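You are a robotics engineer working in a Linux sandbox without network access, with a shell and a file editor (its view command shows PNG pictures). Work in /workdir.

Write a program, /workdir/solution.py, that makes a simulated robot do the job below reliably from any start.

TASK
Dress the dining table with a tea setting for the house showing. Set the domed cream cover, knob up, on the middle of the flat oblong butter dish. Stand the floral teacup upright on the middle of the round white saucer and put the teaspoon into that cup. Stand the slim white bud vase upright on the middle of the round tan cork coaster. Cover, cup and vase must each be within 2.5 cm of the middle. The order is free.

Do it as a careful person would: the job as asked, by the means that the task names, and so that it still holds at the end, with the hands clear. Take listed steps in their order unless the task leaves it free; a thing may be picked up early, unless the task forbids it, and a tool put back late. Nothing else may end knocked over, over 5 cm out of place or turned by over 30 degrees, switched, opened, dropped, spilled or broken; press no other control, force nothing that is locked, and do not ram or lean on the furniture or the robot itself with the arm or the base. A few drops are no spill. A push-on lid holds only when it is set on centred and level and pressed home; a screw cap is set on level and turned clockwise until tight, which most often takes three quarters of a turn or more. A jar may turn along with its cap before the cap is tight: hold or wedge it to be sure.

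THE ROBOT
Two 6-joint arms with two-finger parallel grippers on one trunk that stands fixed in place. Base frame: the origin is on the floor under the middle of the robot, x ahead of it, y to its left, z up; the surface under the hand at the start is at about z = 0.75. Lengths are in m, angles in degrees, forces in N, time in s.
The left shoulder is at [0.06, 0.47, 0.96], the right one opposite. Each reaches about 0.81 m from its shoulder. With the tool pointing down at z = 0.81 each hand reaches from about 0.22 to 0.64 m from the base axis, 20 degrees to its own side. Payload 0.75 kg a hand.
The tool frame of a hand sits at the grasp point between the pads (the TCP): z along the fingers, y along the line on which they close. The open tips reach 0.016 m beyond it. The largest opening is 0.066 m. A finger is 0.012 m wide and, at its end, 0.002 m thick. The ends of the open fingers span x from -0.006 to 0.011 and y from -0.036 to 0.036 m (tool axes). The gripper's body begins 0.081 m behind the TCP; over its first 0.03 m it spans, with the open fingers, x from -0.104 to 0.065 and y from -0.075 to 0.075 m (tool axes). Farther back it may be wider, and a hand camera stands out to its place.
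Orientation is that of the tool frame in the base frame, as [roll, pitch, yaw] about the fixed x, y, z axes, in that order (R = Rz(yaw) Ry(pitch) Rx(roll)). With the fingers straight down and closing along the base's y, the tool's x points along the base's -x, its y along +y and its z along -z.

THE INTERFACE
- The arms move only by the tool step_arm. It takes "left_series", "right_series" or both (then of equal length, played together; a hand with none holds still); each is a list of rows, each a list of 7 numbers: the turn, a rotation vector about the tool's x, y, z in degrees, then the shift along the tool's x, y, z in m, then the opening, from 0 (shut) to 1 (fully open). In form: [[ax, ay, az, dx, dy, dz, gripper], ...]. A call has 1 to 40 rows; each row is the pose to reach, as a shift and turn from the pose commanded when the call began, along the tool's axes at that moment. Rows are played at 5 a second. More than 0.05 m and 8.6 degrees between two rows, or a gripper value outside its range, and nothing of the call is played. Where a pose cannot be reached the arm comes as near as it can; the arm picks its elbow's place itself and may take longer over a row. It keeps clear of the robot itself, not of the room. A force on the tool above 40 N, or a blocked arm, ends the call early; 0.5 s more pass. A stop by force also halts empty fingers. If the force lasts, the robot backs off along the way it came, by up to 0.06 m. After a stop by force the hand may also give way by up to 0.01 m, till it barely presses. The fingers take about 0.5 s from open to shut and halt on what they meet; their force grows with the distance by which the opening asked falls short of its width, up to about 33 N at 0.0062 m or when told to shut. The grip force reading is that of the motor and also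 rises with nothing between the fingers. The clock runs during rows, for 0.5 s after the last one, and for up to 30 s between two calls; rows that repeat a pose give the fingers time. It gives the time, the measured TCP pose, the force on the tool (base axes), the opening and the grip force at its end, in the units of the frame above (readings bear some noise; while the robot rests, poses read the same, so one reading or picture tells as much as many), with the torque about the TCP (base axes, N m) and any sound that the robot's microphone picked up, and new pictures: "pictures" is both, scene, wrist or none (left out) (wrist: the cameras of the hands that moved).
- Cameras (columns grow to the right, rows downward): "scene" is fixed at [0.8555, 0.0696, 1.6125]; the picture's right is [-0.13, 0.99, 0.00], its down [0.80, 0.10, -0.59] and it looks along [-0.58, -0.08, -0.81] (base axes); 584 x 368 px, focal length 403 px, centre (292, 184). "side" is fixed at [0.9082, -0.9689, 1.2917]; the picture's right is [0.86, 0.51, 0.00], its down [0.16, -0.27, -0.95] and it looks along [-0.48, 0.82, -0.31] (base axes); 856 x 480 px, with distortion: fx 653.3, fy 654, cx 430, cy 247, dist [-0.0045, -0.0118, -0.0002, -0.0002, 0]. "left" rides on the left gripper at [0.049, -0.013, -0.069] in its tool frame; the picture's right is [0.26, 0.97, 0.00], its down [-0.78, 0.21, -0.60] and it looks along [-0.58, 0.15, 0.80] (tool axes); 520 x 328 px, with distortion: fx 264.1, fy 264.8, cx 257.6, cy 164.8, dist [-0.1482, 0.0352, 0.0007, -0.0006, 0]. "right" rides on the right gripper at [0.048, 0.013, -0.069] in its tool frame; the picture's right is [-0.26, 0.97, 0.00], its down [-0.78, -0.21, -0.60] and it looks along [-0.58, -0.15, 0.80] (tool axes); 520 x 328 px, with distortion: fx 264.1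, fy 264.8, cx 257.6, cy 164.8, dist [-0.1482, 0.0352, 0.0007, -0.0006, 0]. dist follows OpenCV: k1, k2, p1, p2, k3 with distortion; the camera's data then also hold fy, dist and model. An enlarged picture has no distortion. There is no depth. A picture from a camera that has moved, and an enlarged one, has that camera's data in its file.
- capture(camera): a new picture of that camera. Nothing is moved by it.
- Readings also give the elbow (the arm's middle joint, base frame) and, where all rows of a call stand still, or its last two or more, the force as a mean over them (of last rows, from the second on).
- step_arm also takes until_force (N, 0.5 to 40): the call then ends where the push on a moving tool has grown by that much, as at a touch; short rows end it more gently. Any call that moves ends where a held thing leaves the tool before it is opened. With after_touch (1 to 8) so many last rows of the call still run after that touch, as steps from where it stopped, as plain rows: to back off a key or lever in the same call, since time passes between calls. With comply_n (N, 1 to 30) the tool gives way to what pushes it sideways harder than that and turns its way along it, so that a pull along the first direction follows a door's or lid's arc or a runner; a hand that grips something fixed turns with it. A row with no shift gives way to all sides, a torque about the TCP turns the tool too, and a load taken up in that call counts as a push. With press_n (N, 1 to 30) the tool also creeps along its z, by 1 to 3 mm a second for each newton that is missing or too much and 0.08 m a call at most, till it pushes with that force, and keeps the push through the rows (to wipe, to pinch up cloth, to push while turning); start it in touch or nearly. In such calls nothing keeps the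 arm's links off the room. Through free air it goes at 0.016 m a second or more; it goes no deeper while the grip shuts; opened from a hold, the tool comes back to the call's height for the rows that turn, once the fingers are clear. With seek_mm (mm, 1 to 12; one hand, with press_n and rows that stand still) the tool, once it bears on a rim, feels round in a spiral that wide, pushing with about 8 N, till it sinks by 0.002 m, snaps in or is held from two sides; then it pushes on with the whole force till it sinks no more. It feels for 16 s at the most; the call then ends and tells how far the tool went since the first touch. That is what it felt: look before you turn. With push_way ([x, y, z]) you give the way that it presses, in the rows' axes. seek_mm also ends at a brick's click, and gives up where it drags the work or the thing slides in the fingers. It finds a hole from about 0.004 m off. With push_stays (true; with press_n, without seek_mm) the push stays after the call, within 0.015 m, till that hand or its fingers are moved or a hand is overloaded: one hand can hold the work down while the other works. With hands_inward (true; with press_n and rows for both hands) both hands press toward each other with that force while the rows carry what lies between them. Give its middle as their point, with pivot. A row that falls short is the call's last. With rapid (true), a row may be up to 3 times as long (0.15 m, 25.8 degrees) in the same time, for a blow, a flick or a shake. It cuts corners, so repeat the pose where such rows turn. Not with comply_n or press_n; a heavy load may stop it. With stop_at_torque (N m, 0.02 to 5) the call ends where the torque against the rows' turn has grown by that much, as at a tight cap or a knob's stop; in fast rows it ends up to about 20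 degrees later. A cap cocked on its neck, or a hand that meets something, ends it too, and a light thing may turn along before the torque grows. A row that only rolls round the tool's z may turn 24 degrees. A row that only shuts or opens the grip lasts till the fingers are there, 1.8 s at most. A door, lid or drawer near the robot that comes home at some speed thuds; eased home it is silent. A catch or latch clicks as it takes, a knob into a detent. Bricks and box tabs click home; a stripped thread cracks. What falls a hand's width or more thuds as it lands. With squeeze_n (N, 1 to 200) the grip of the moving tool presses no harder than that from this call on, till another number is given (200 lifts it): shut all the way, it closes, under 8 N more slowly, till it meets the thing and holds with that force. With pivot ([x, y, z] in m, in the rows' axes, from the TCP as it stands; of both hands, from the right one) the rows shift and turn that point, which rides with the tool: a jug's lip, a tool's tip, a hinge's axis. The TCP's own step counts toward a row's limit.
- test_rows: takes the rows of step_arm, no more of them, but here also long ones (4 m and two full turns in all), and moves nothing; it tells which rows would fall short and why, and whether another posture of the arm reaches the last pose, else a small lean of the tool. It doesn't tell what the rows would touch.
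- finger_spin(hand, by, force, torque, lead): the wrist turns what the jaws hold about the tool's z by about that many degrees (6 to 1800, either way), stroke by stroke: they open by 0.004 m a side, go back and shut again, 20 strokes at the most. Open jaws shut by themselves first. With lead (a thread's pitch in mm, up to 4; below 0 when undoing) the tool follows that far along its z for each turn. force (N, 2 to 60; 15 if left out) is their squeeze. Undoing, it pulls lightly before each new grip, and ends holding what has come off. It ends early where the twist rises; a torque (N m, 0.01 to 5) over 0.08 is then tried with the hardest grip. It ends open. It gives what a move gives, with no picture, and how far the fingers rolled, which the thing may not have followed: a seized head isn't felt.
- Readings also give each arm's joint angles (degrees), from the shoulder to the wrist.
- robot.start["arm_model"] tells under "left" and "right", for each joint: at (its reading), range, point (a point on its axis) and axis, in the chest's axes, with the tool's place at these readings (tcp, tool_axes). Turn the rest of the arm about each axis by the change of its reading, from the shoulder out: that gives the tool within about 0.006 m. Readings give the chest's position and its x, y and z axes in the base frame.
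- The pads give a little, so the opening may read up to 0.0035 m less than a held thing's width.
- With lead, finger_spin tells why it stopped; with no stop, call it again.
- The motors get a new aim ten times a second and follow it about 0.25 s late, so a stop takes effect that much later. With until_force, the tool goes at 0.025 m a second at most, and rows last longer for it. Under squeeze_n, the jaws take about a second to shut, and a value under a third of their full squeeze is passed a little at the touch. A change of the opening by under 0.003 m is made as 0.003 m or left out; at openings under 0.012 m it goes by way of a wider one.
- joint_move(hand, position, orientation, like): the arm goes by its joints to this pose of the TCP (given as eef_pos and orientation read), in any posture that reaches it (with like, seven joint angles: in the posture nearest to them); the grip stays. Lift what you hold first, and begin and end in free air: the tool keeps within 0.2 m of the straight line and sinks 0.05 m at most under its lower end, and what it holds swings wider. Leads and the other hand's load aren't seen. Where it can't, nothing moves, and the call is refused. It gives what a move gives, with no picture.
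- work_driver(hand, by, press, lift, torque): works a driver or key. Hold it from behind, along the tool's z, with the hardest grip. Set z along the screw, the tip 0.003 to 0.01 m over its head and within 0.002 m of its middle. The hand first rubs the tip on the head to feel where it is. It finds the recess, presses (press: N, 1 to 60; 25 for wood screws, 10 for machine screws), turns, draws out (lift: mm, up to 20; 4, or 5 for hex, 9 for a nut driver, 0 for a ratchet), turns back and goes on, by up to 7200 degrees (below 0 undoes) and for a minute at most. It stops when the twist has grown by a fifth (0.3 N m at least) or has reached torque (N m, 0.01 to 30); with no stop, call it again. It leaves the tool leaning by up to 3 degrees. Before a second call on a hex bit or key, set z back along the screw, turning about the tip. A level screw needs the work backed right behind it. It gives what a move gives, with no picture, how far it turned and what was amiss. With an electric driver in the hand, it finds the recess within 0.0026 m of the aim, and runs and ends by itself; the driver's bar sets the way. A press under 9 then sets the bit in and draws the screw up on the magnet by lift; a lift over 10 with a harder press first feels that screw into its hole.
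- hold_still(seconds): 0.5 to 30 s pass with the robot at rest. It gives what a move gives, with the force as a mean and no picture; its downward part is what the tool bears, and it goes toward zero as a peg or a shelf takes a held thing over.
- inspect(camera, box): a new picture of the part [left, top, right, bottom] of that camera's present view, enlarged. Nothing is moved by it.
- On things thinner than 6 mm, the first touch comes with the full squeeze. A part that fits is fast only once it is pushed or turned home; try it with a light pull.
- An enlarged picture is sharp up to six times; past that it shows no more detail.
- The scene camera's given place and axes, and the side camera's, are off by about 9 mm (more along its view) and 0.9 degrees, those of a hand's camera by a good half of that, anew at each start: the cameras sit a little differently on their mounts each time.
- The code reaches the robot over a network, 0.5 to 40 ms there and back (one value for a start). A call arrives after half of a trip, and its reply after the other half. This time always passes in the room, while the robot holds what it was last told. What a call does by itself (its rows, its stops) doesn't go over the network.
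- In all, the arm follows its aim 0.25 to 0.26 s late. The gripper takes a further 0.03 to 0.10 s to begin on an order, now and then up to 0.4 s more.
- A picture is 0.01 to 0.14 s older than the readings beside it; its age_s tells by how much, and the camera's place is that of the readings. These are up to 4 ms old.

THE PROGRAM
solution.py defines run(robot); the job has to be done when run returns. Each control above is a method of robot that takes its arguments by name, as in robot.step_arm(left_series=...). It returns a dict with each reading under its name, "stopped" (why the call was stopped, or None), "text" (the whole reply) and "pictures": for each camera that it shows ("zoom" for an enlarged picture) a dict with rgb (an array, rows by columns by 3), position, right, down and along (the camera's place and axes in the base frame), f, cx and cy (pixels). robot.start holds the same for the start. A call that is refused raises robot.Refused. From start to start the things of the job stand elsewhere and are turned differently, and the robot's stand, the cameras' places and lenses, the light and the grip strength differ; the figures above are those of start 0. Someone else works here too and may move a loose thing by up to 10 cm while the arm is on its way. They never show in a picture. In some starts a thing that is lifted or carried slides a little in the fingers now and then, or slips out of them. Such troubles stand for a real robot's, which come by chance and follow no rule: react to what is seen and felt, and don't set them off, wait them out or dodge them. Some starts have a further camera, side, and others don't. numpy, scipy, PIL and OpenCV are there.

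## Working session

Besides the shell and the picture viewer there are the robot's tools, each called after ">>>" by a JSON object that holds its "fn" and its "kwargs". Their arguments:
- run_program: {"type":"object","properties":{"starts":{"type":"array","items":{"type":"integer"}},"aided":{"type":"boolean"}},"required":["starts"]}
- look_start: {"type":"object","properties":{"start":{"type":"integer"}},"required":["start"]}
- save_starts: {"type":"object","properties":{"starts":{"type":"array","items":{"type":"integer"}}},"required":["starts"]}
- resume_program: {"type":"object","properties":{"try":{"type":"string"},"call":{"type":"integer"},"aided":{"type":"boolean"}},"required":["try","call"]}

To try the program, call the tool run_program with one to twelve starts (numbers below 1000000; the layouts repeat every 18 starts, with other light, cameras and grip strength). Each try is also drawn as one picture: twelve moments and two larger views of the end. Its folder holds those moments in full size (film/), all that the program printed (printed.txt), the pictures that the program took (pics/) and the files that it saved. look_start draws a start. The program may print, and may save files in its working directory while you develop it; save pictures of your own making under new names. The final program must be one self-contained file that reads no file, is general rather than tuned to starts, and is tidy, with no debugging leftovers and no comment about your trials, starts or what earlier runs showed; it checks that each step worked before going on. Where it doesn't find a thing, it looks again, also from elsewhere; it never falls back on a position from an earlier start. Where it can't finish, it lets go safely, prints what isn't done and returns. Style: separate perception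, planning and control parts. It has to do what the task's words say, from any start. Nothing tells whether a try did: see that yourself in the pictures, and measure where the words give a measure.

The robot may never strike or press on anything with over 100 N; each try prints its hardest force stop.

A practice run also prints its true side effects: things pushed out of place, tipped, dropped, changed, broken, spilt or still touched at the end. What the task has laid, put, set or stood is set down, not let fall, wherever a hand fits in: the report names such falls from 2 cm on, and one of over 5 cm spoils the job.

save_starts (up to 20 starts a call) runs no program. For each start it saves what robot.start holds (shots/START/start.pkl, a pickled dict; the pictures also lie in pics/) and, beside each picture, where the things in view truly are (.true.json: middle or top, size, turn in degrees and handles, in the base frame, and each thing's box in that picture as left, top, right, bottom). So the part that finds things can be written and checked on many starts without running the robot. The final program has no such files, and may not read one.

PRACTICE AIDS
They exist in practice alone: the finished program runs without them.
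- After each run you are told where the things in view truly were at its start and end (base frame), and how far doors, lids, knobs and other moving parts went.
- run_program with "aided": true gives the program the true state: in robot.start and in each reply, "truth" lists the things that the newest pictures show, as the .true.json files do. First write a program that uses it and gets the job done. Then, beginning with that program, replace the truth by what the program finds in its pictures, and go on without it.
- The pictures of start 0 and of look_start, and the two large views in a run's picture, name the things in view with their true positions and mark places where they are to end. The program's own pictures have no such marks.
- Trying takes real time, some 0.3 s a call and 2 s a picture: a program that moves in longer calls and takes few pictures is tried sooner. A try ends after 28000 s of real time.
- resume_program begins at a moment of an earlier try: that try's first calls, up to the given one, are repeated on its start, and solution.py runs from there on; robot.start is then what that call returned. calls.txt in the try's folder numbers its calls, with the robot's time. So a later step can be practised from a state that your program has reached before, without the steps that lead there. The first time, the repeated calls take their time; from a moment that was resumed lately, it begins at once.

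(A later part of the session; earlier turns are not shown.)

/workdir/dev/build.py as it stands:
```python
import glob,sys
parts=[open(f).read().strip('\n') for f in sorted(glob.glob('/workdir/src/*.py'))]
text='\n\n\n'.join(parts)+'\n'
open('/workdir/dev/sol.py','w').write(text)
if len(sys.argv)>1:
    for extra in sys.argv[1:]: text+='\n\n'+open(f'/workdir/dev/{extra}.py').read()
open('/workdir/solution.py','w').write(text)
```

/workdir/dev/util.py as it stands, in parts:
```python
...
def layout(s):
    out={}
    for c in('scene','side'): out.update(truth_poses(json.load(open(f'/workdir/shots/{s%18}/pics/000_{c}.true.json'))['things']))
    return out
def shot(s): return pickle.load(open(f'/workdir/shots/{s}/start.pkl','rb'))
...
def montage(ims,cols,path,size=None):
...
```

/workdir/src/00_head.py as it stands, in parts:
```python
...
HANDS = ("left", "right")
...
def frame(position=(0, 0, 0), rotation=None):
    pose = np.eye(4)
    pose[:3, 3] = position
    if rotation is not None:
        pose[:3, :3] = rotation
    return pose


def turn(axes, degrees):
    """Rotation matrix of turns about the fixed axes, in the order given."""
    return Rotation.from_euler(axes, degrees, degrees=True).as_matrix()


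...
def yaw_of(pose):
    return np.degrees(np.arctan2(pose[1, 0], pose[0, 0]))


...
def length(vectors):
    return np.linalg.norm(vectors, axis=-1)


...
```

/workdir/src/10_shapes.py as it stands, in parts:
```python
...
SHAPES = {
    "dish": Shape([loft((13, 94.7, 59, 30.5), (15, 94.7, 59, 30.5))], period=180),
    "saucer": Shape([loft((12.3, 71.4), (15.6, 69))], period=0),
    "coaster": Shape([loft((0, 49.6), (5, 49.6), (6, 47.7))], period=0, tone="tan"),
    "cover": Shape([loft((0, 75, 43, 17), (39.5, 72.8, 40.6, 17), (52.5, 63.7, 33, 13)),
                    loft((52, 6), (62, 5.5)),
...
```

```bash
cd /workdir && export OMP_NUM_THREADS=1 && python3 - <<'E'
import sys; sys.path.insert(0,'dev')
from util import *
ims=[]
st=shot(0)
for c in ('scene','side','left','right'): ims.append(st['pictures'][c]['rgb'])
montage(ims,2,'/tmp/a.png',(800,500))
for s in range(18):
    L=layout(s); st=shot(s)
    print(s,' '.join(f"{n[:3]}({L[n][0,3]:.2f},{L[n][1,3]:.2f},{yaw_of(L[n]):.0f})" for n in SHAPES), 'L',np.round(st['left_eef_pos'],2),'R',np.round(st['right_eef_pos'],2))
E
cat dev/fitfinger.py dev/errmodel.py
```

```text
0 dis(0.58,-0.01,94) sau(0.39,0.05,0) coa(0.36,-0.20,74) cov(0.56,0.23,90) vas(0.52,-0.23,-13) cup(0.31,0.20,0) spo(0.34,-0.06,5) L [0.36 0.22 1.05] R [ 0.33 -0.12  1.  ]
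1 dis(0.60,0.08,-116) sau(0.42,0.02,87) coa(0.42,-0.21,-107) cov(0.58,0.30,90) vas(0.64,-0.25,-116) cup(0.34,0.25,0) spo(0.34,-0.12,-178) L [0.36 0.21 1.05] R [ 0.34 -0.1   1.03]
2 dis(0.56,-0.14,14) sau(0.35,0.00,-18) coa(0.42,-0.39,77) cov(0.57,0.16,90) vas(0.55,-0.29,-82) cup(0.39,0.19,0) spo(0.34,-0.23,-85) L [0.36 0.68 0.99] R [ 0.34 -0.24  1.04]
3 dis(0.54,0.03,90) sau(0.38,0.06,-3) coa(0.27,-0.18,97) cov(0.53,0.28,90) vas(0.47,-0.23,-177) cup(0.31,0.23,0) spo(0.37,-0.05,0) L [0.31 0.16 1.1 ] R [ 0.34 -0.11  1.04]
4 dis(0.59,0.04,90) sau(0.36,0.10,178) coa(0.31,-0.14,-102) cov(0.52,0.23,90) vas(0.51,-0.23,-20) cup(0.34,0.29,0) spo(0.38,-0.05,180) L [0.31 0.16 1.09] R [ 0.34 -0.08  1.  ]
5 dis(0.57,-0.09,98) sau(0.33,0.01,141) coa(0.31,-0.29,-179) cov(0.54,0.23,90) vas(0.52,-0.27,120) cup(0.36,0.21,0) spo(0.37,-0.15,0) L [0.34 0.11 1.04] R [ 0.32 -0.15  1.06]
6 dis(0.59,-0.10,90) sau(0.43,-0.14,-170) coa(0.47,-0.37,-157) cov(0.62,0.19,90) vas(0.59,-0.24,-5) cup(0.44,0.13,0) spo(0.29,-0.18,96) L [0.28 0.62 1.04] R [ 0.36 -0.21  1.  ]
7 dis(0.57,-0.06,84) sau(0.36,-0.02,103) coa(0.43,-0.27,100) cov(0.54,0.19,90) vas(0.56,-0.22,8) cup(0.37,0.14,0) spo(0.35,-0.16,-178) L [0.35 0.7  1.07] R [ 0.32 -0.16  1.08]
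8 dis(0.58,-0.09,87) sau(0.37,-0.02,4) coa(0.41,-0.30,163) cov(0.51,0.26,90) vas(0.59,-0.29,162) cup(0.29,0.22,0) spo(0.39,-0.15,-172) L [0.34 0.1  1.  ] R [ 0.38 -0.22  1.04]
9 dis(0.59,-0.04,90) sau(0.44,-0.01,0) coa(0.44,-0.23,34) cov(0.70,0.13,90) vas(0.59,-0.19,31) cup(0.41,0.16,0) spo(0.32,-0.17,109) L [0.26 0.64 1.03] R [ 0.31 -0.17  1.05]
10 dis(0.59,0.04,90) sau(0.37,0.06,147) coa(0.40,-0.25,-140) cov(0.63,0.25,90) vas(0.59,-0.13,-85) cup(0.44,0.25,0) spo(0.35,-0.11,-148) L [0.3  0.74 1.05] R [ 0.33 -0.13  1.  ]
11 dis(0.59,-0.02,90) sau(0.34,0.03,65) coa(0.38,-0.30,-12) cov(0.56,0.29,90) vas(0.51,-0.29,77) cup(0.32,0.23,0) spo(0.42,-0.10,0) L [0.32 0.15 1.07] R [ 0.28 -0.09  1.07]
12 dis(0.58,0.12,83) sau(0.39,0.16,0) coa(0.36,-0.07,150) cov(0.54,0.31,90) vas(0.56,-0.04,-167) cup(0.32,0.40,0) spo(0.33,0.04,-179) L [0.45 0.38 1.03] R [0.29 0.02 1.  ]
13 dis(0.59,-0.04,90) sau(0.43,0.00,85) coa(0.44,-0.28,177) cov(0.64,0.29,90) vas(0.55,-0.32,-99) cup(0.33,0.14,0) spo(0.33,-0.21,71) L [0.34 0.7  1.06] R [ 0.37 -0.19  1.  ]
14 dis(0.56,0.07,-170) sau(0.35,0.06,0) coa(0.39,-0.21,128) cov(0.59,0.29,90) vas(0.54,-0.12,-72) cup(0.30,0.19,0) spo(0.33,-0.05,0) L [0.29 0.75 0.99] R [ 0.28 -0.08  1.06]
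15 dis(0.61,-0.01,98) sau(0.36,0.13,98) coa(0.42,-0.29,165) cov(0.59,0.31,90) vas(0.60,-0.28,33) cup(0.53,0.17,0) spo(0.38,-0.02,-23) L [0.31 0.17 1.12] R [ 0.34 -0.1   1.02]
16 dis(0.53,0.00,95) sau(0.34,0.06,0) coa(0.35,-0.22,33) cov(0.53,0.29,90) vas(0.50,-0.26,-82) cup(0.30,0.34,0) spo(0.32,-0.05,0) L [0.35 0.23 1.08] R [ 0.35 -0.05  1.03]
17 dis(0.59,-0.03,90) sau(0.34,-0.07,8) coa(0.33,-0.25,78) cov(0.65,0.25,90) vas(0.69,-0.21,-49) cup(0.40,0.22,0) spo(0.46,-0.19,-85) L [0.32 0.16 1.1 ] R [ 0.32 -0.15  1.07]
import sys,pickle; sys.path.insert(0,'/workdir/dev')
from core import *
from PIL import Image
def hand_T(r,h): return frame(r[h+'_eef_pos'],turn('xyz',r[h+'_orientation']))
def finger(p,side,width):
    w,t,X0,X1,Yi,Y1,yt=p; Y0=Y1; t1=t
    pts=[(3-w,yt,16),(3+w,yt,16),(3-w,yt+t,16),(3+w,yt+t1,16),(X0,Yi,-34),(X1,Yi,-34),(X0,Y0,-34),(X1,Y1,-34)]
    return Shape([(np.array(pts)+[0,width*500,0])*[1,side,1]],bright=False)
def orient(view,blur):
    gx=cv2.Sobel(view.image,cv2.CV_32F,1,0)/8; gy=cv2.Sobel(view.image,cv2.CV_32F,0,1)/8
    d=np.dstack([(gx*gx-gy*gy).sum(2),(2*gx*gy).sum(2)])/((gx*gx+gy*gy).sum(2)+3*2.0**2)[...,None]
    return cv2.GaussianBlur(d,(0,0),blur)
def samples(p,v,X,width):
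    out=[]
    for side in(1,-1):
        P,N,_=outline(finger(p,side,width),inverse(X),v,100); k=P[:,2]>-0.028
        if width<0.02: k&=abs(P[:,1])>width/2+0.001
        out.append((P[k],N[k],np.full(k.sum(),side)))
    return [np.concatenate(a) for a in zip(*out)]
NOM={h:frame((0.048,-s*0.0127,-0.0698),Rotation.from_matrix(np.c_[(s*.256,.967,0),(-.776,s*.206,-.597),(-.577,s*.153,.802)]).as_matrix()) for h,s in(('left',1),('right',-1))}
if __name__=='__main__':
    sets=[]
    for s in (0,18,36):
        z=pickle.load(open(f'/workdir/runs/003_start{s}/log.pkl','rb'))
        for h in HANDS: sets.append((s,h,[(View(d['pictures'][h]),d[h+'_gripper_width']) for d in z if h in d.get('pictures',{}) and d['tag'] in('open1','open0.75','open0.5','open0.25','L5','R7','L7','R10')]))
    for s in range(1,int(sys.argv[1])):
        d=pickle.load(open(f'/workdir/shots/{s}/start.pkl','rb'))
        for h in HANDS: sets.append((s,h,[(View(d['pictures'][h]),0.066)]))
    p=np.array([4.9,2.3,-20,18,5,23.8,0.]); p0=p.copy()
    X=[]
    grid=np.array(list(itertools.product(*[np.arange(-12,12.1,1.5)]*3)))/1000
    for s,h,vs in sets:
        v,w=vs[0]; P,N,_=samples(p,v,NOM[h],w); O=orient(v,1.5)
        px=v.pixels((P[None]-grid[:,None]-NOM[h][:3,3])@NOM[h][:3,:3]).astype(np.float32)
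        r=cv2.remap(O,px,None,cv2.INTER_LINEAR); sc=(r[...,0]*(N[:,0]**2-N[:,1]**2)+r[...,1]*2*N[:,0]*N[:,1]).mean(1)
        X.append(shifted(NOM[h],grid[sc.argmax()])); s<2 and print(s,h,grid[sc.argmax()],sc.max(),len(P))
    for it,sigma in enumerate([6]*8+[3]*6+[1.5]*8):
        n=len(p)+6*len(sets); H=np.zeros((n,n)); b=np.zeros(n); res=[]
        for i,(s,h,vs) in enumerate(sets):
            o=len(p)+6*i
            for v,wd in vs:
                P,N,S=samples(p,v,X[i],wd); px=v.pixels(carry(inverse(X[i]),P)); ok=in_view(v,px); P,N,S,px=P[ok],N[ok],S[ok],px[ok]
                if len(P)<3: continue
                d,w=match(v,px,N,np.zeros(len(P),bool),sigma); w=w/(1+(d/sigma)**2)
                J=np.zeros((len(P),n))
                for k in range(6):
                    e=np.zeros(6);e[k]=1e-5; J[:,o+k]=np.sum((v.pixels(carry(inverse(nudged(X[i],e)),P))-px)*N,1)/1e-5
                for side in(1,-1):
                    V=finger(p,side,wd).points; m=S==side
                    pairs=list(itertools.combinations(range(8),2)); A=V[[a for a,_ in pairs]];B=V[[c for _,c in pairs]]
                    t=np.clip(np.einsum('mkj,kj->mk',P[m][:,None]-A,B-A)/length(B-A)**2,0,1); j=length(A+t[...,None]*(B-A)-P[m][:,None]).argmin(1); t=t[np.arange(len(j)),j][:,None]
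                    for k in range(len(p)):
                        V2=finger(p+0.01*np.eye(len(p))[k],side,wd).points; A2=V2[[a for a,_ in pairs]][j];B2=V2[[c for _,c in pairs]][j]
                        J[m,k]=np.sum((v.pixels(carry(inverse(X[i]),A2+t*(B2-A2)))-px[m])*N[m],1)/0.01
                H+=J.T@(J*w[:,None]); b+=J.T@(w*d)
            res.append(np.median(abs(d)))
            sp=spread(0.004,0.35); H[o:o+6,o:o+6]+=np.diag(sp**-2)*4; b[o:o+6]-=difference(X[i],NOM[h])/sp**2*4
        H[:len(p),:len(p)]+=np.eye(len(p))*(1e9 if it<3 else 5); b[:len(p)]-=(p-p0)*0.3
        x=np.linalg.solve(H,b); p+=x[:len(p)]*(it>2)
        X=[nudged(X[i],x[len(p)+6*i:len(p)+6*i+6]) for i in range(len(X))]
    print(np.round(p,1),np.round(res,1))
    D=np.array([difference(x,NOM[h])*[1e3,1e3,1e3,57.3,57.3,57.3] for x,(s,h,_) in zip(X,sets)])
    print(np.round(D[:8],1)); 
    for k in(0,1): print(np.round(D[k::2].mean(0),1),np.round(D[k::2].std(0),1))
    pickle.dump((p,{(s,h):x for x,(s,h,_) in zip(X,sets)}),open('/workdir/dev/finger.pkl','wb'))
    W=Image.new('RGB',(600*3,368*2))
    for j,(i,k) in enumerate([(5,0),(5,2),(4,0),(0,3),(1,0),(3,0)]):
        v,wd=sets[i][2][k]; W.paste(Image.fromarray(draw(v,[(finger(p,sd,wd),np.eye(4)) for sd in(1,-1)],X[i],2)).crop((300,150,900,518)),(j%3*600,j//3*368))
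    W.save('/tmp/a.png')
import sys,pickle; sys.path.insert(0,'/workdir/dev')
from core import *
out=pickle.load(open('/workdir/dev/handerr.pkl','rb'))
st=pickle.load(open('/workdir/shots/0/start.pkl','rb'))
J6=[0,1,3,4,5,6]
def fk(h,q):
    m=st['arm_model'][h]; G=frame((0,0,0.96)); pts=[];ax=[]
    for j in J6:
        p=np.array(m['point'][j]);a=np.array(m['axis'][j]); a/=length(a)
        pts.append(carry(G,p)); ax.append(G[:3,:3]@a)
        R=cv2.Rodrigues(a*np.radians(q[j]-m['at'][j]))[0]; G=G@frame(p-R@p,R)
    T=G@frame(m['tcp'],np.array(m['tool_axes']).T); pts=np.array(pts);ax=np.array(ax)
    return T,np.vstack([np.cross(ax,T[:3,3]-pts).T,ax.T]),pts,ax
for h in HANDS:
    D=[o for o in out if o[1]==h and o[0]==0]
    print(h,'fk err',np.round(np.max([abs(difference(fk(h,o[5])[0],o[3])) for o in D],0)*[1e3,1e3,1e3,57,57,57],1))
    for o in D:
        T,J,pts,ax=fk(h,o[5]); print(o[2].ljust(6),np.round(o[5][J6]),np.round(np.degrees(np.linalg.solve(J,difference(o[4],o[3]))),2))
    for name in ('off','off+grav','off+slope'):
        A=[];b=[];W=[]
        DD=[o for o in out if o[1]==h]
        for o in DD:
            T,J,pts,ax=fk(h,o[5]); tau=np.array([np.cross(T[:3,3]-0.1*T[:3,2]-p,[0,0,-1])@a for p,a in zip(pts,ax)])
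            F=[J]+([J*tau] if name=='off+grav' else [])+([J*np.radians(o[5][J6]-[45,20,70,0,70,45])] if name=='off+slope' else [])
            A.append(np.hstack(F)); b.append(difference(o[4],o[3])); W.append(np.linalg.inv(np.linalg.inv(o[6])*4+np.diag(spread(0.0007,0.2)**2)))
        x=np.linalg.solve(sum(a.T@w@a for a,w in zip(A,W))+np.eye(A[0].shape[1])/0.1**2,sum(a.T@w@c for a,w,c in zip(A,W,b)))
        r=np.array([c-a@x for a,c in zip(A,b)])*[1e3,1e3,1e3,57,57,57]
        print(name,np.round(np.degrees(x),1),'rms',np.round(np.sqrt((r**2).mean(0)),2))
```

View /tmp/a.png

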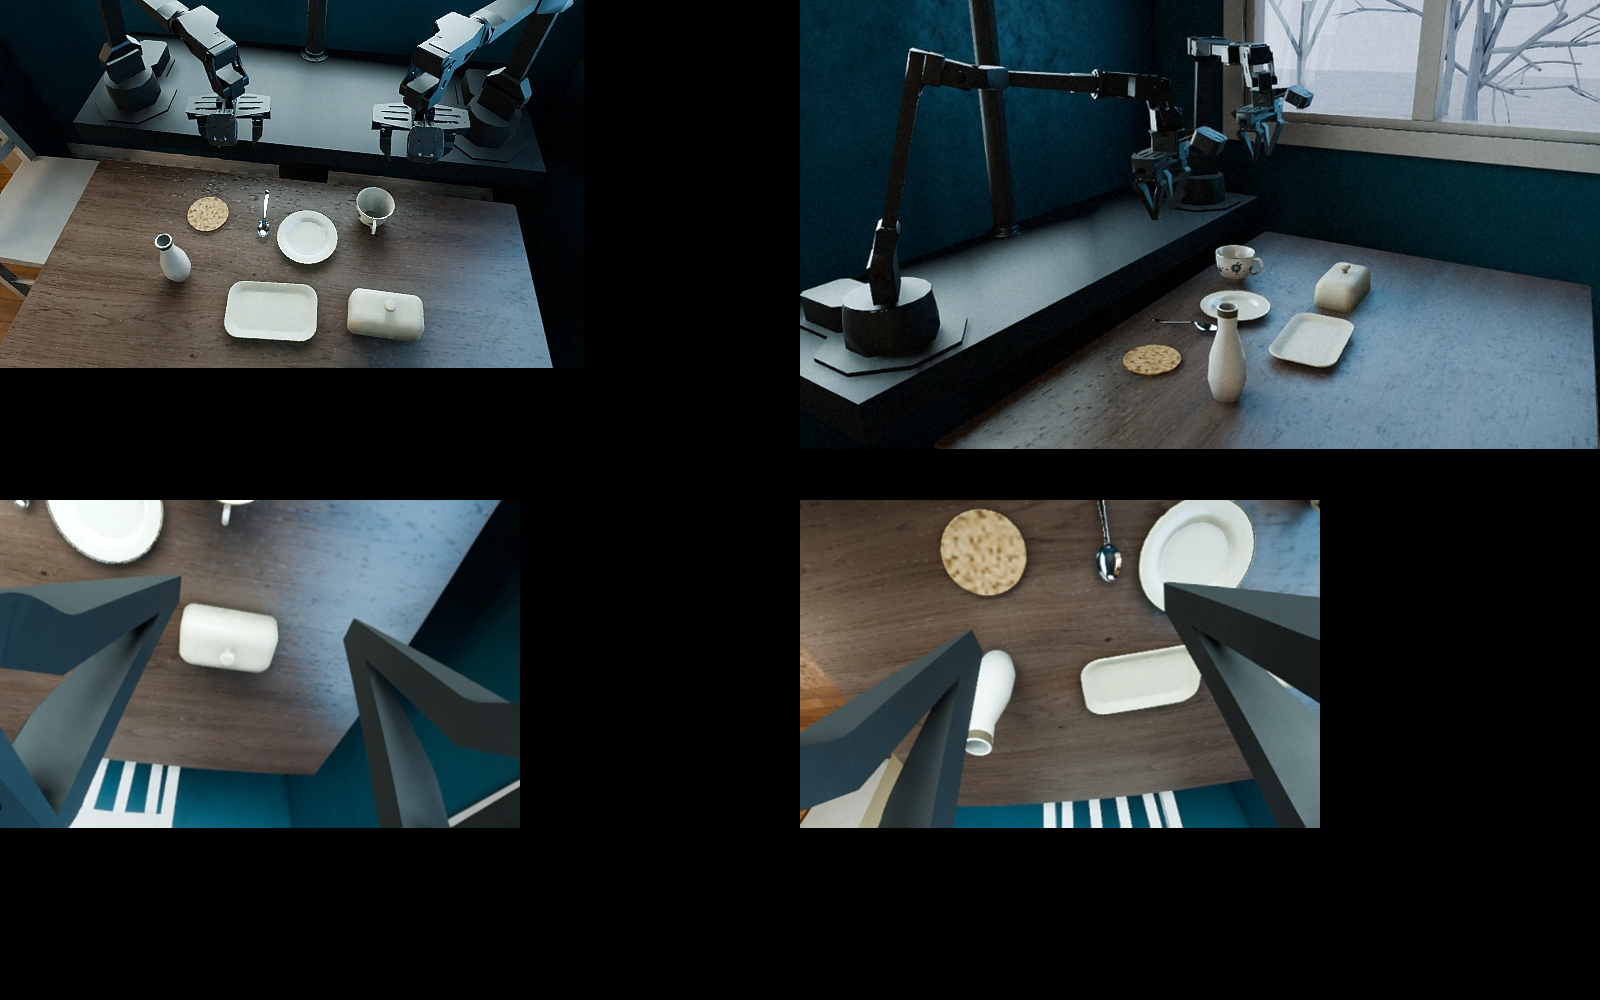

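```bash
cd /workdir && export OMP_NUM_THREADS=1 && cat > src/30_kinematics.py <<'E'
# ======================================================================================
# Kinematics
# ======================================================================================

TOOL_IN_LINK = np.array([[0, 0, 1], [0, 1, 0], [-1, 0, 0]], float)
JOINT_LOW = np.radians([-150, 8.7, 0, -165, 15, -168])
JOINT_HIGH = np.radians([150, 150, 150, 165, 120, 168])


def about(axis, angles):
    """Rotation matrices about one axis (0, 1 or 2) for an array of angles in radians."""
    first, second = (axis + 1) % 3, (axis + 2) % 3
    matrices = np.zeros(np.shape(angles) + (3, 3))
    matrices[..., axis, axis] = 1
    matrices[..., first, first] = matrices[..., second, second] = np.cos(angles)
    matrices[..., second, first], matrices[..., first, second] = np.sin(angles), -np.sin(angles)
    return matrices


class Arm:
    """Joints, in radians: heading, elevation, elbow bend, forearm roll, wrist pitch, tool roll."""

    def __init__(self, start, side):
        model = start["arm_model"][side]
        shoulder, elbow, wrist = (np.array(model["point"][joint]) for joint in (1, 3, 5))
        self.shoulder = np.array(start["chest position"]) + shoulder @ np.array(start["chest axes"])
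        self.upper, self.fore, self.hand = length([elbow - shoulder, wrist - elbow, model["tcp"] - wrist])

    def links(self, joints):
        """The poses of upper arm, forearm and tool."""
        heading, elevation, bend, roll, pitch, twist = joints
        upper = frame(self.shoulder, about(2, heading) @ about(1, -elevation))
        fore = upper @ frame((self.upper, 0, 0), about(1, bend))
        wrist = fore @ frame((self.fore, 0, 0), about(0, roll) @ about(1, pitch) @ about(0, twist))
        return upper, fore, wrist @ frame((self.hand, 0, 0), TOOL_IN_LINK)

    def tool(self, joints):
        return self.links(joints)[2]

    def wrist_offset(self, tools):
        return tools[..., :3, 3] - self.hand * tools[..., :3, 2] - self.shoulder

    def spare_reach(self, tools):
        return self.upper + self.fore - length(self.wrist_offset(tools))

    def joints(self, tools):
        """The joints, elbow up, for one tool pose or an array of them."""
        x, y, z = np.moveaxis(self.wrist_offset(tools), -1, 0)
        cosine = (x * x + y * y + z * z - self.upper ** 2 - self.fore ** 2) / (2 * self.upper * self.fore)
        heading, bend = np.arctan2(y, x), np.arccos(np.clip(cosine, -1, 1))
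        elevation = np.arctan2(z, np.hypot(x, y)) + np.arctan2(self.fore * np.sin(bend),
                                                               self.upper + self.fore * np.cos(bend))
        wrist = about(1, elevation - bend) @ about(2, -heading) @ tools[..., :3, :3] @ TOOL_IN_LINK.T
        return np.stack([heading, elevation, bend, np.arctan2(wrist[..., 1, 0], -wrist[..., 2, 0]),
                         np.arccos(np.clip(wrist[..., 0, 0], -1, 1)),
                         np.arctan2(wrist[..., 0, 1], wrist[..., 0, 2])], -1)
E
python3 dev/build.py && python3 - <<'E'
import sys; sys.path.insert(0,'dev')
from util import *
np.set_printoptions(linewidth=200,suppress=True,precision=3)
st=shot(0); m=st['arm_model']['left']; print({k:m[k] for k in m})
print([k for k in st if k not in('pictures','arm_model','text')])
for s in (0,3,7,19):
    st=shot(s); a=Arm(st,'right'); print(a.shoulder,a.upper,a.fore,a.hand, st['chest position'])
st=shot(0)
for s in (0,36):
  z=pickle.load(open(f'runs/003_start{s}/log.pkl','rb'))
  for h in HANDS:
    a=Arm(st,h); prev=None
    for d in z:
        if h+'_eef_pos' not in d or 'cmd' not in d: continue
        T=frame(d[h+'_eef_pos'],turn('xyz',d[h+'_orientation'])); C=d['cmd'][h] if isinstance(d['cmd'],dict) else d['cmd']
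        q=np.degrees(a.joints(T)); c=np.degrees(a.joints(C))
        if prev is not None and abs(c-prev).max()>0.01 and (s==0 or h=='left'): print(s,h[0],d['tag'].ljust(7),np.round(q).astype(int),'d',np.round(c-prev).astype(int),'lead',np.round(c-q,2))
        prev=c
E
```

```text
{'at': [40.23, 6.13, 0.0, 85.1, -0.02, 89.46, 40.12], 'range': [[-175.0, 175.0], [-104.0, 70.0], [0.0, 0.0], [2.0, 178.0], [-175.0, 175.0], [-105.0, 126.0], [-175.0, 175.0]], 'point': [[0.06, 0.47, -0.048], [0.06, 0.47, 0.0], [0.06, 0.47, 0.0], [0.1297, 0.4111, 0.2919], [0.2823, 0.2819, 0.2876], [0.3587, 0.2174, 0.2855], [0.3577, 0.2182, 0.1807]], 'axis': [[0.0, 0.0, -1.0], [0.6459, 0.7635, 0.0], [0.0, 0.0, 0.0], [0.6459, 0.7635, 0.0], [-0.7633, 0.6457, 0.0215], [0.6459, 0.7635, 0.0004], [0.009, -0.0081, 0.9999]], 'slides': [False, False, False, False, False, False, False], 'tcp': [0.3569, 0.219, 0.0857], 'tool_axes': [[-1.0, 0.001, 0.0082], [0.0011, 1.0, 0.0081], [-0.0082, 0.0081, -0.9999]]}
['stopped', 'time', 'left_eef_pos', 'left_orientation', 'left_ft_force', 'left_ft_torque', 'left_gripper_width', 'left_grip_force', 'left_joint angles', 'left_elbow', 'right_eef_pos', 'right_orientation', 'right_ft_force', 'right_ft_torque', 'right_gripper_width', 'right_grip_force', 'right_joint angles', 'right_elbow', 'chest position', 'chest axes']
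[ 0.06 -0.47  0.96] 0.30579728579567217 0.30006689254231295 0.19971204270148557 [0.0001, -0.0001, 0.9601]
[ 0.06 -0.47  0.96] 0.30580809341807813 0.3000150329566837 0.19982227103103395 [-0.0002, 0.0001, 0.96]
[ 0.06 -0.47  0.96] 0.30585857843127434 0.3000506790527227 0.19980673161833165 [0.0, 0.0, 0.96]
[ 0.06 -0.47  0.96] 0.3058932166622856 0.2999509793282896 0.19971374514539553 [-0.0, -0.0002, 0.96]
0 l L0      [-45  73  84   0  80 -45] d [ -5   1  10   0 -10  -5] lead [-0.24  0.77  0.32 -0.07 -0.18 -0.23]
0 l L1      [-45  68  95   0  62 -45] d [  0  -6  12   0 -18   0] lead [-0.14 -0.69  0.37 -0.08 -0.28 -0.11]
0 l L2      [-45  68  96   0  61   0] d [ 0  0  0  0  0 45] lead [-0.04 -0.55  0.11 -0.    0.14  0.06]
0 l L3      [-45  68  96   0  62  45] d [ 0  0  0  0  0 45] lead [-0.04 -0.52  0.09 -0.24  0.03  0.28]
0 l L4      [-45  68  96   0  62 -90] d [   0    0    0    0    0 -135] lead [ 0.01 -0.4   0.09 -0.11  0.01  0.16]
0 l L5      [-30  47  58   0  78 -30] d [ 15 -21 -38   0  17  60] lead [-0.03 -0.65 -0.57  0.39  0.25  0.19]
0 l L6      [-30  57  80   0  48   0] d [  0  12  23   0 -30  30] lead [-0.02  1.52  0.26  0.04 -0.25  0.13]
0 l L7      [-28  59  95  -5  15   6] d [  2   2  15  -5 -33   6] lead [ 0.16  1.49  0.47  0.25 -0.39 -0.06]
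0 l L8      [-43  44  62  -1  41   2] d [-15 -18 -34   4  27  -4] lead [-0.08 -0.6  -0.6  -0.31  0.21  0.43]
0 l L9      [-42  36  59  -4  23   6] d [  1  -7  -3  -5 -19   5] lead [ 0.23 -0.2   0.13 -1.39 -0.87  1.53]
0 l L10     [-51  42  58   0  76  -6] d [ -9   8  -1   6  54 -14] lead [-0.13  1.76 -0.35 -0.29  0.06 -0.06]
0 l L11     [-45  66  95   0  62 -45] d [  6  24  38   0 -15 -39] lead [ 0.23  1.23  0.32 -0.16  0.05 -0.09]
0 l L12     [-45  73  84   0  79 -45] d [  0   6 -12   0  18   0] lead [ 0.13  1.   -0.56 -0.14  0.28  0.05]
0 l s(2, 0, 0) [-45  73  84   0  80 -45] d [0 0 0 0 0 0] lead [ 0.19  0.74 -0.31 -0.14  0.19  0.21]
0 l s(2, 0, 0) [-45  73  84   0  80 -45] d [0 0 0 0 0 0] lead [ 0.17  0.42 -0.37 -0.22  0.15  0.41]
0 l s(2, 0, 0) [-44  73  83   0  80 -45] d [0 0 0 0 0 0] lead [ 0.1   0.16 -0.55 -0.15  0.29  0.33]
0 l s(2, 0, 0) [-44  73  83   0  80 -45] d [0 0 0 0 0 0] lead [ 0.2  -0.13 -0.48 -0.22  0.28  0.44]
0 l s(-2, 0, 0) [-44  73  83   0  80 -45] d [0 0 0 0 0 0] lead [-0.02  0.15 -0.08 -0.22  0.16  0.22]
0 l s(-2, 0, 0) [-44  73  83   0  80 -45] d [0 0 0 0 0 0] lead [-0.13  0.39  0.16 -0.14  0.09 -0.01]
0 l s(-2, 0, 0) [-45  73  83   0  80 -45] d [0 0 0 0 0 0] lead [-0.2   0.6   0.14 -0.15  0.04 -0.07]
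0 l s(-2, 0, 0) [-45  73  84   0  80 -45] d [0 0 0 0 0 0] lead [-0.07  0.87  0.27 -0.22 -0.04  0.07]
0 l s(0, 0, 2) [-45  73  84   0  80 -45] d [0 0 0 0 0 0] lead [-0.06  0.89 -0.09 -0.22  0.34  0.08]
0 l s(0, 0, 2) [-45  73  84   0  80 -45] d [0 0 0 0 0 0] lead [-0.05  0.99 -0.31 -0.21  0.38  0.09]
0 l s(0, 0, 2) [-45  73  84   0  80 -45] d [0 0 0 0 0 0] lead [-0.06  0.94 -0.57 -0.14  0.38  0.06]
0 l s(0, 0, 2) [-45  73  83   0  81 -45] d [0 0 0 0 0 0] lead [-0.06  0.9  -0.72 -0.14  0.49  0.05]
0 l s(0, 0, -2) [-45  73  83   0  81 -45] d [0 0 0 0 0 0] lead [-0.02  0.78 -0.37 -0.21  0.09  0.11]
0 l s(0, 0, -2) [-45  73  83   0  81 -45] d [0 0 0 0 0 0] lead [-0.06  0.74  0.02 -0.21 -0.06  0.08]
0 l s(0, 0, -2) [-45  73  83   0  80 -45] d [0 0 0 0 0 0] lead [-0.01  0.64  0.27 -0.21 -0.12  0.13]
0 l s(0, 0, -2) [-45  73  84   0  80 -45] d [0 0 0 0 0 0] lead [-0.06  0.59  0.24 -0.14 -0.07  0.06]
0 l s(0, 2, 0) [-45  73  84   0  80 -45] d [0 0 0 0 0 0] lead [ 0.2   0.77  0.16 -0.21 -0.03  0.33]
0 l s(0, 2, 0) [-45  73  84   0  80 -45] d [0 0 0 0 0 0] lead [ 0.25  1.06  0.36 -0.22 -0.08  0.49]
0 l s(0, 2, 0) [-45  73  85   0  80 -45] d [0 0 0 0 0 0] lead [ 0.2   1.09  0.35 -0.15 -0.11  0.42]
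0 l s(0, -2, 0) [-45  73  85   0  80 -45] d [0 0 0 0 0 0] lead [-0.02  0.83  0.03 -0.15 -0.05  0.21]
0 l s(0, -2, 0) [-45  73  85   0  79 -45] d [0 0 0 0 0 0] lead [-0.13  0.47 -0.39 -0.15  0.15 -0.  ]
0 l s(0, -2, 0) [-45  73  84   0  80 -45] d [0 0 0 0 0 0] lead [-0.15  0.3  -0.55 -0.14  0.14 -0.02]
0 l park    [-27  95  99   0  87 -27] d [18 22 15  0  8 18] lead [0.01 0.52 0.07 0.13 0.41 0.21]
0 r gr0     [46 51 63  0 78 46] d [ -6 -11  -4   0  -8  -6] lead [-0.04 -0.42 -0.01 -0.15 -0.54 -0.1 ]
0 r gr60    [ 46  51  63   0  78 -14] d [  0   0   0   0   0 -60] lead [-0.02 -0.41 -0.04 -0.15 -0.2  -0.19]
0 r gr-30   [46 51 63  0 78 76] d [ 0  0  0  0  0 90] lead [ 0.   -0.32  0.15 -0.15 -0.3   0.23]
0 r park    [26 95 98  0 87 26] d [-19  46  36   0  10 -49] lead [ 0.25  0.57  0.22 -0.49  0.48  0.28]
0 r R0      [52 63 68  0 84 52] d [ 26 -34 -31   0  -3  26] lead [ 0.3  -0.83 -0.51 -0.13  0.34  0.32]
0 r R1      [55 48 74  0 63 55] d [  3 -15   7   0 -21   3] lead [ 0.23 -0.65  0.39 -0.11 -0.37  0.28]
0 r R2      [55 48 74  0 63 10] d [  0   0   0   0   0 -45] lead [ 0.2  -0.5   0.26 -0.12 -0.24  0.06]
0 r R3      [ 55  48  74   0  63 -35] d [  0   0   0   0   0 -45] lead [ 0.19 -0.51  0.03 -0.1   0.12 -0.07]
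0 r R4      [ 55  48  74   0  63 100] d [  0   0   0   0   0 135] lead [ 0.07 -0.31  0.24 -0.05 -0.24  0.19]
0 r R5      [53 60 68  0 84 53] d [ -3  15  -7   0  21 -48] lead [-0.16  1.6  -0.09 -0.02 -0.09 -0.15]
0 r R6      [30 53 58  0 85 30] d [-23  -9 -10   0   1 -23] lead [-0.1  -0.43 -0.17 -0.26 -0.1  -0.08]
0 r R7      [30 65 80  0 57  0] d [  0  13  22   0 -29 -30] lead [-0.04  1.5   0.41 -0.38 -0.41 -0.01]
0 r R8      [43 43 44  1 64 -2] d [ 14 -23 -36   1   7  -1] lead [ 0.3  -0.44 -0.03 -0.2  -0.21 -0.19]
0 r R9      [43 39 53  2 46 -3] d [ -1  -5   9   1 -18  -1] lead [-0.16 -0.17  0.62 -0.09 -0.6  -0.18]
0 r R10     [43 34 53  3 25 -4] d [  1  -5   0   1 -21   0] lead [ 0.18 -0.7   0.12 -0.21 -0.22  0.17]
0 r R11     [57 34 40 -2 74  8] d [ 14   1 -12  -4  49  11] lead [ 0.1   0.02  0.59  0.25 -0.4  -0.15]
0 r R12     [53 61 67  0 84 52] d [-5 28 27  1 11 45] lead [-0.17  1.48  0.53  0.04  0.09  0.33]
36 l L0      [-45  73  85   1  79 -46] d [-91  -3   7   0 -12 -91] lead [ 0.35  0.08 -0.96 -1.    0.32  0.64]
36 l L1      [-45  67  95   1  62 -46] d [  0  -6  12   0 -18   0] lead [ 0.25  0.26  0.28 -1.12 -0.31  0.69]
36 l L2      [-45  67  96   1  62  -1] d [ 0  0  0  0  0 45] lead [ 0.27  0.42 -0.18 -1.24  0.08  1.26]
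36 l L3      [-45  67  96   1  61  44] d [ 0  0  0  0  0 45] lead [ 0.23  0.47 -0.2  -1.2   0.16  1.21]
36 l L4      [-45  67  96   1  62 -91] d [   0    0    0    0    0 -135] lead [ 0.13  0.46 -0.32 -1.25  0.08  0.54]
36 l L5      [-30  46  59   1  78 -30] d [ 15 -21 -38   0  17  60] lead [ 0.14 -0.13 -1.08 -0.94  0.53  0.34]
36 l L6      [-30  56  80   1  48   0] d [  0  12  23   0 -30  30] lead [ 0.32  2.22  0.23 -1.51 -0.51  1.02]
36 l L7      [-28  58  96  -2  15   4] d [  2   2  15  -5 -33   6] lead [ 0.24  2.08  0.21 -3.22 -0.16  2.63]
36 l L8      [-43  43  63   0  40   2] d [-15 -18 -34   4  27  -4] lead [-0.21  0.07 -1.7  -1.39  1.    0.5 ]
36 l L9      [-42  36  60  -4  22   6] d [  1  -7  -3  -5 -19   5] lead [ 0.09  0.13 -1.19 -2.33  0.23  1.52]
36 l L10     [-51  41  59   1  76  -6] d [ -9   8  -1   6  54 -14] lead [-0.12  2.41 -1.07 -1.11  0.44  0.15]
36 l L11     [-45  65  96   1  62 -45] d [  6  24  38   0 -15 -39] lead [ 0.26  2.21  0.1  -1.13 -0.15  0.3 ]
36 l L12     [-45  72  84   1  80 -45] d [  0   6 -12   0  18   0] lead [ 0.2   2.02 -0.63 -0.93  0.17  0.37]
36 l s(2, 0, 0) [-45  72  84   1  80 -45] d [0 0 0 0 0 0] lead [ 0.49  1.73 -0.6  -1.    0.21  0.67]
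36 l s(2, 0, 0) [-45  72  84   1  80 -45] d [0 0 0 0 0 0] lead [ 0.44  1.42 -0.69 -0.93  0.2   0.61]
36 l s(2, 0, 0) [-45  72  84   1  80 -45] d [0 0 0 0 0 0] lead [ 0.43  1.11 -0.85 -0.94  0.34  0.71]
36 l s(2, 0, 0) [-45  72  83   1  80 -45] d [0 0 0 0 0 0] lead [ 0.43  0.95 -0.73 -0.94  0.2   0.71]
36 l s(-2, 0, 0) [-45  72  83   1  80 -45] d [0 0 0 0 0 0] lead [ 0.23  1.11 -0.46 -0.94  0.23  0.5 ]
36 l s(-2, 0, 0) [-45  72  83   1  80 -45] d [0 0 0 0 0 0] lead [ 0.17  1.35 -0.16 -0.94  0.17  0.34]
36 l s(-2, 0, 0) [-45  72  84   1  80 -45] d [0 0 0 0 0 0] lead [ 0.16  1.58 -0.01 -0.94  0.1   0.34]
36 l s(-2, 0, 0) [-45  72  84   1  80 -45] d [0 0 0 0 0 0] lead [ 0.24  1.91  0.13 -0.93 -0.13  0.41]
36 l s(0, 0, 2) [-45  72  84   1  80 -45] d [0 0 0 0 0 0] lead [ 0.27  1.94 -0.21 -0.92  0.24  0.44]
36 l s(0, 0, 2) [-45  72  84   1  80 -45] d [0 0 0 0 0 0] lead [ 0.24  1.92 -0.55 -0.92  0.28  0.4 ]
36 l s(0, 0, 2) [-45  72  84   1  81 -45] d [0 0 0 0 0 0] lead [ 0.29  1.9  -0.74 -0.99  0.23  0.45]
36 l s(0, 0, 2) [-45  72  84   1  81 -45] d [0 0 0 0 0 0] lead [ 0.27  1.81 -0.99 -0.92  0.46  0.42]
36 l s(0, 0, -2) [-45  72  83   1  81 -45] d [0 0 0 0 0 0] lead [ 0.27  1.79 -0.54 -0.92 -0.01  0.42]
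36 l s(0, 0, -2) [-45  72  83   1  81 -45] d [0 0 0 0 0 0] lead [ 0.3   1.7  -0.24 -0.92 -0.12  0.45]
36 l s(0, 0, -2) [-45  72  84   1  80 -45] d [0 0 0 0 0 0] lead [ 0.3   1.58 -0.26 -0.92  0.06  0.46]
36 l s(0, 0, -2) [-45  72  84   1  80 -45] d [0 0 0 0 0 0] lead [ 0.31  1.52 -0.18 -0.92 -0.08  0.47]
36 l s(0, 2, 0) [-45  72  84   1  80 -45] d [0 0 0 0 0 0] lead [ 0.48  1.79 -0.05 -0.93 -0.08  0.65]
36 l s(0, 2, 0) [-45  72  85   1  80 -45] d [0 0 0 0 0 0] lead [ 0.43  1.99 -0.02 -0.93 -0.05  0.7 ]
36 l s(0, 2, 0) [-45  73  85   1  79 -45] d [0 0 0 0 0 0] lead [ 0.4   1.82 -0.18 -0.87  0.02  0.66]
36 l s(0, -2, 0) [-45  73  85   1  79 -45] d [0 0 0 0 0 0] lead [ 0.19  1.57 -0.46 -0.87  0.05  0.45]
36 l s(0, -2, 0) [-45  72  85   1  79 -45] d [0 0 0 0 0 0] lead [ 0.21  1.33 -0.71 -0.94  0.13  0.38]
36 l s(0, -2, 0) [-45  73  85   1  79 -45] d [0 0 0 0 0 0] lead [ 0.1   1.06 -0.69 -0.93  0.25  0.27]
36 l park    [-27  95  98   1  87 -27] d [18 22 15  0  8 18] lead [ 0.76  1.32  0.25 -0.75  0.12  0.8 ]
```

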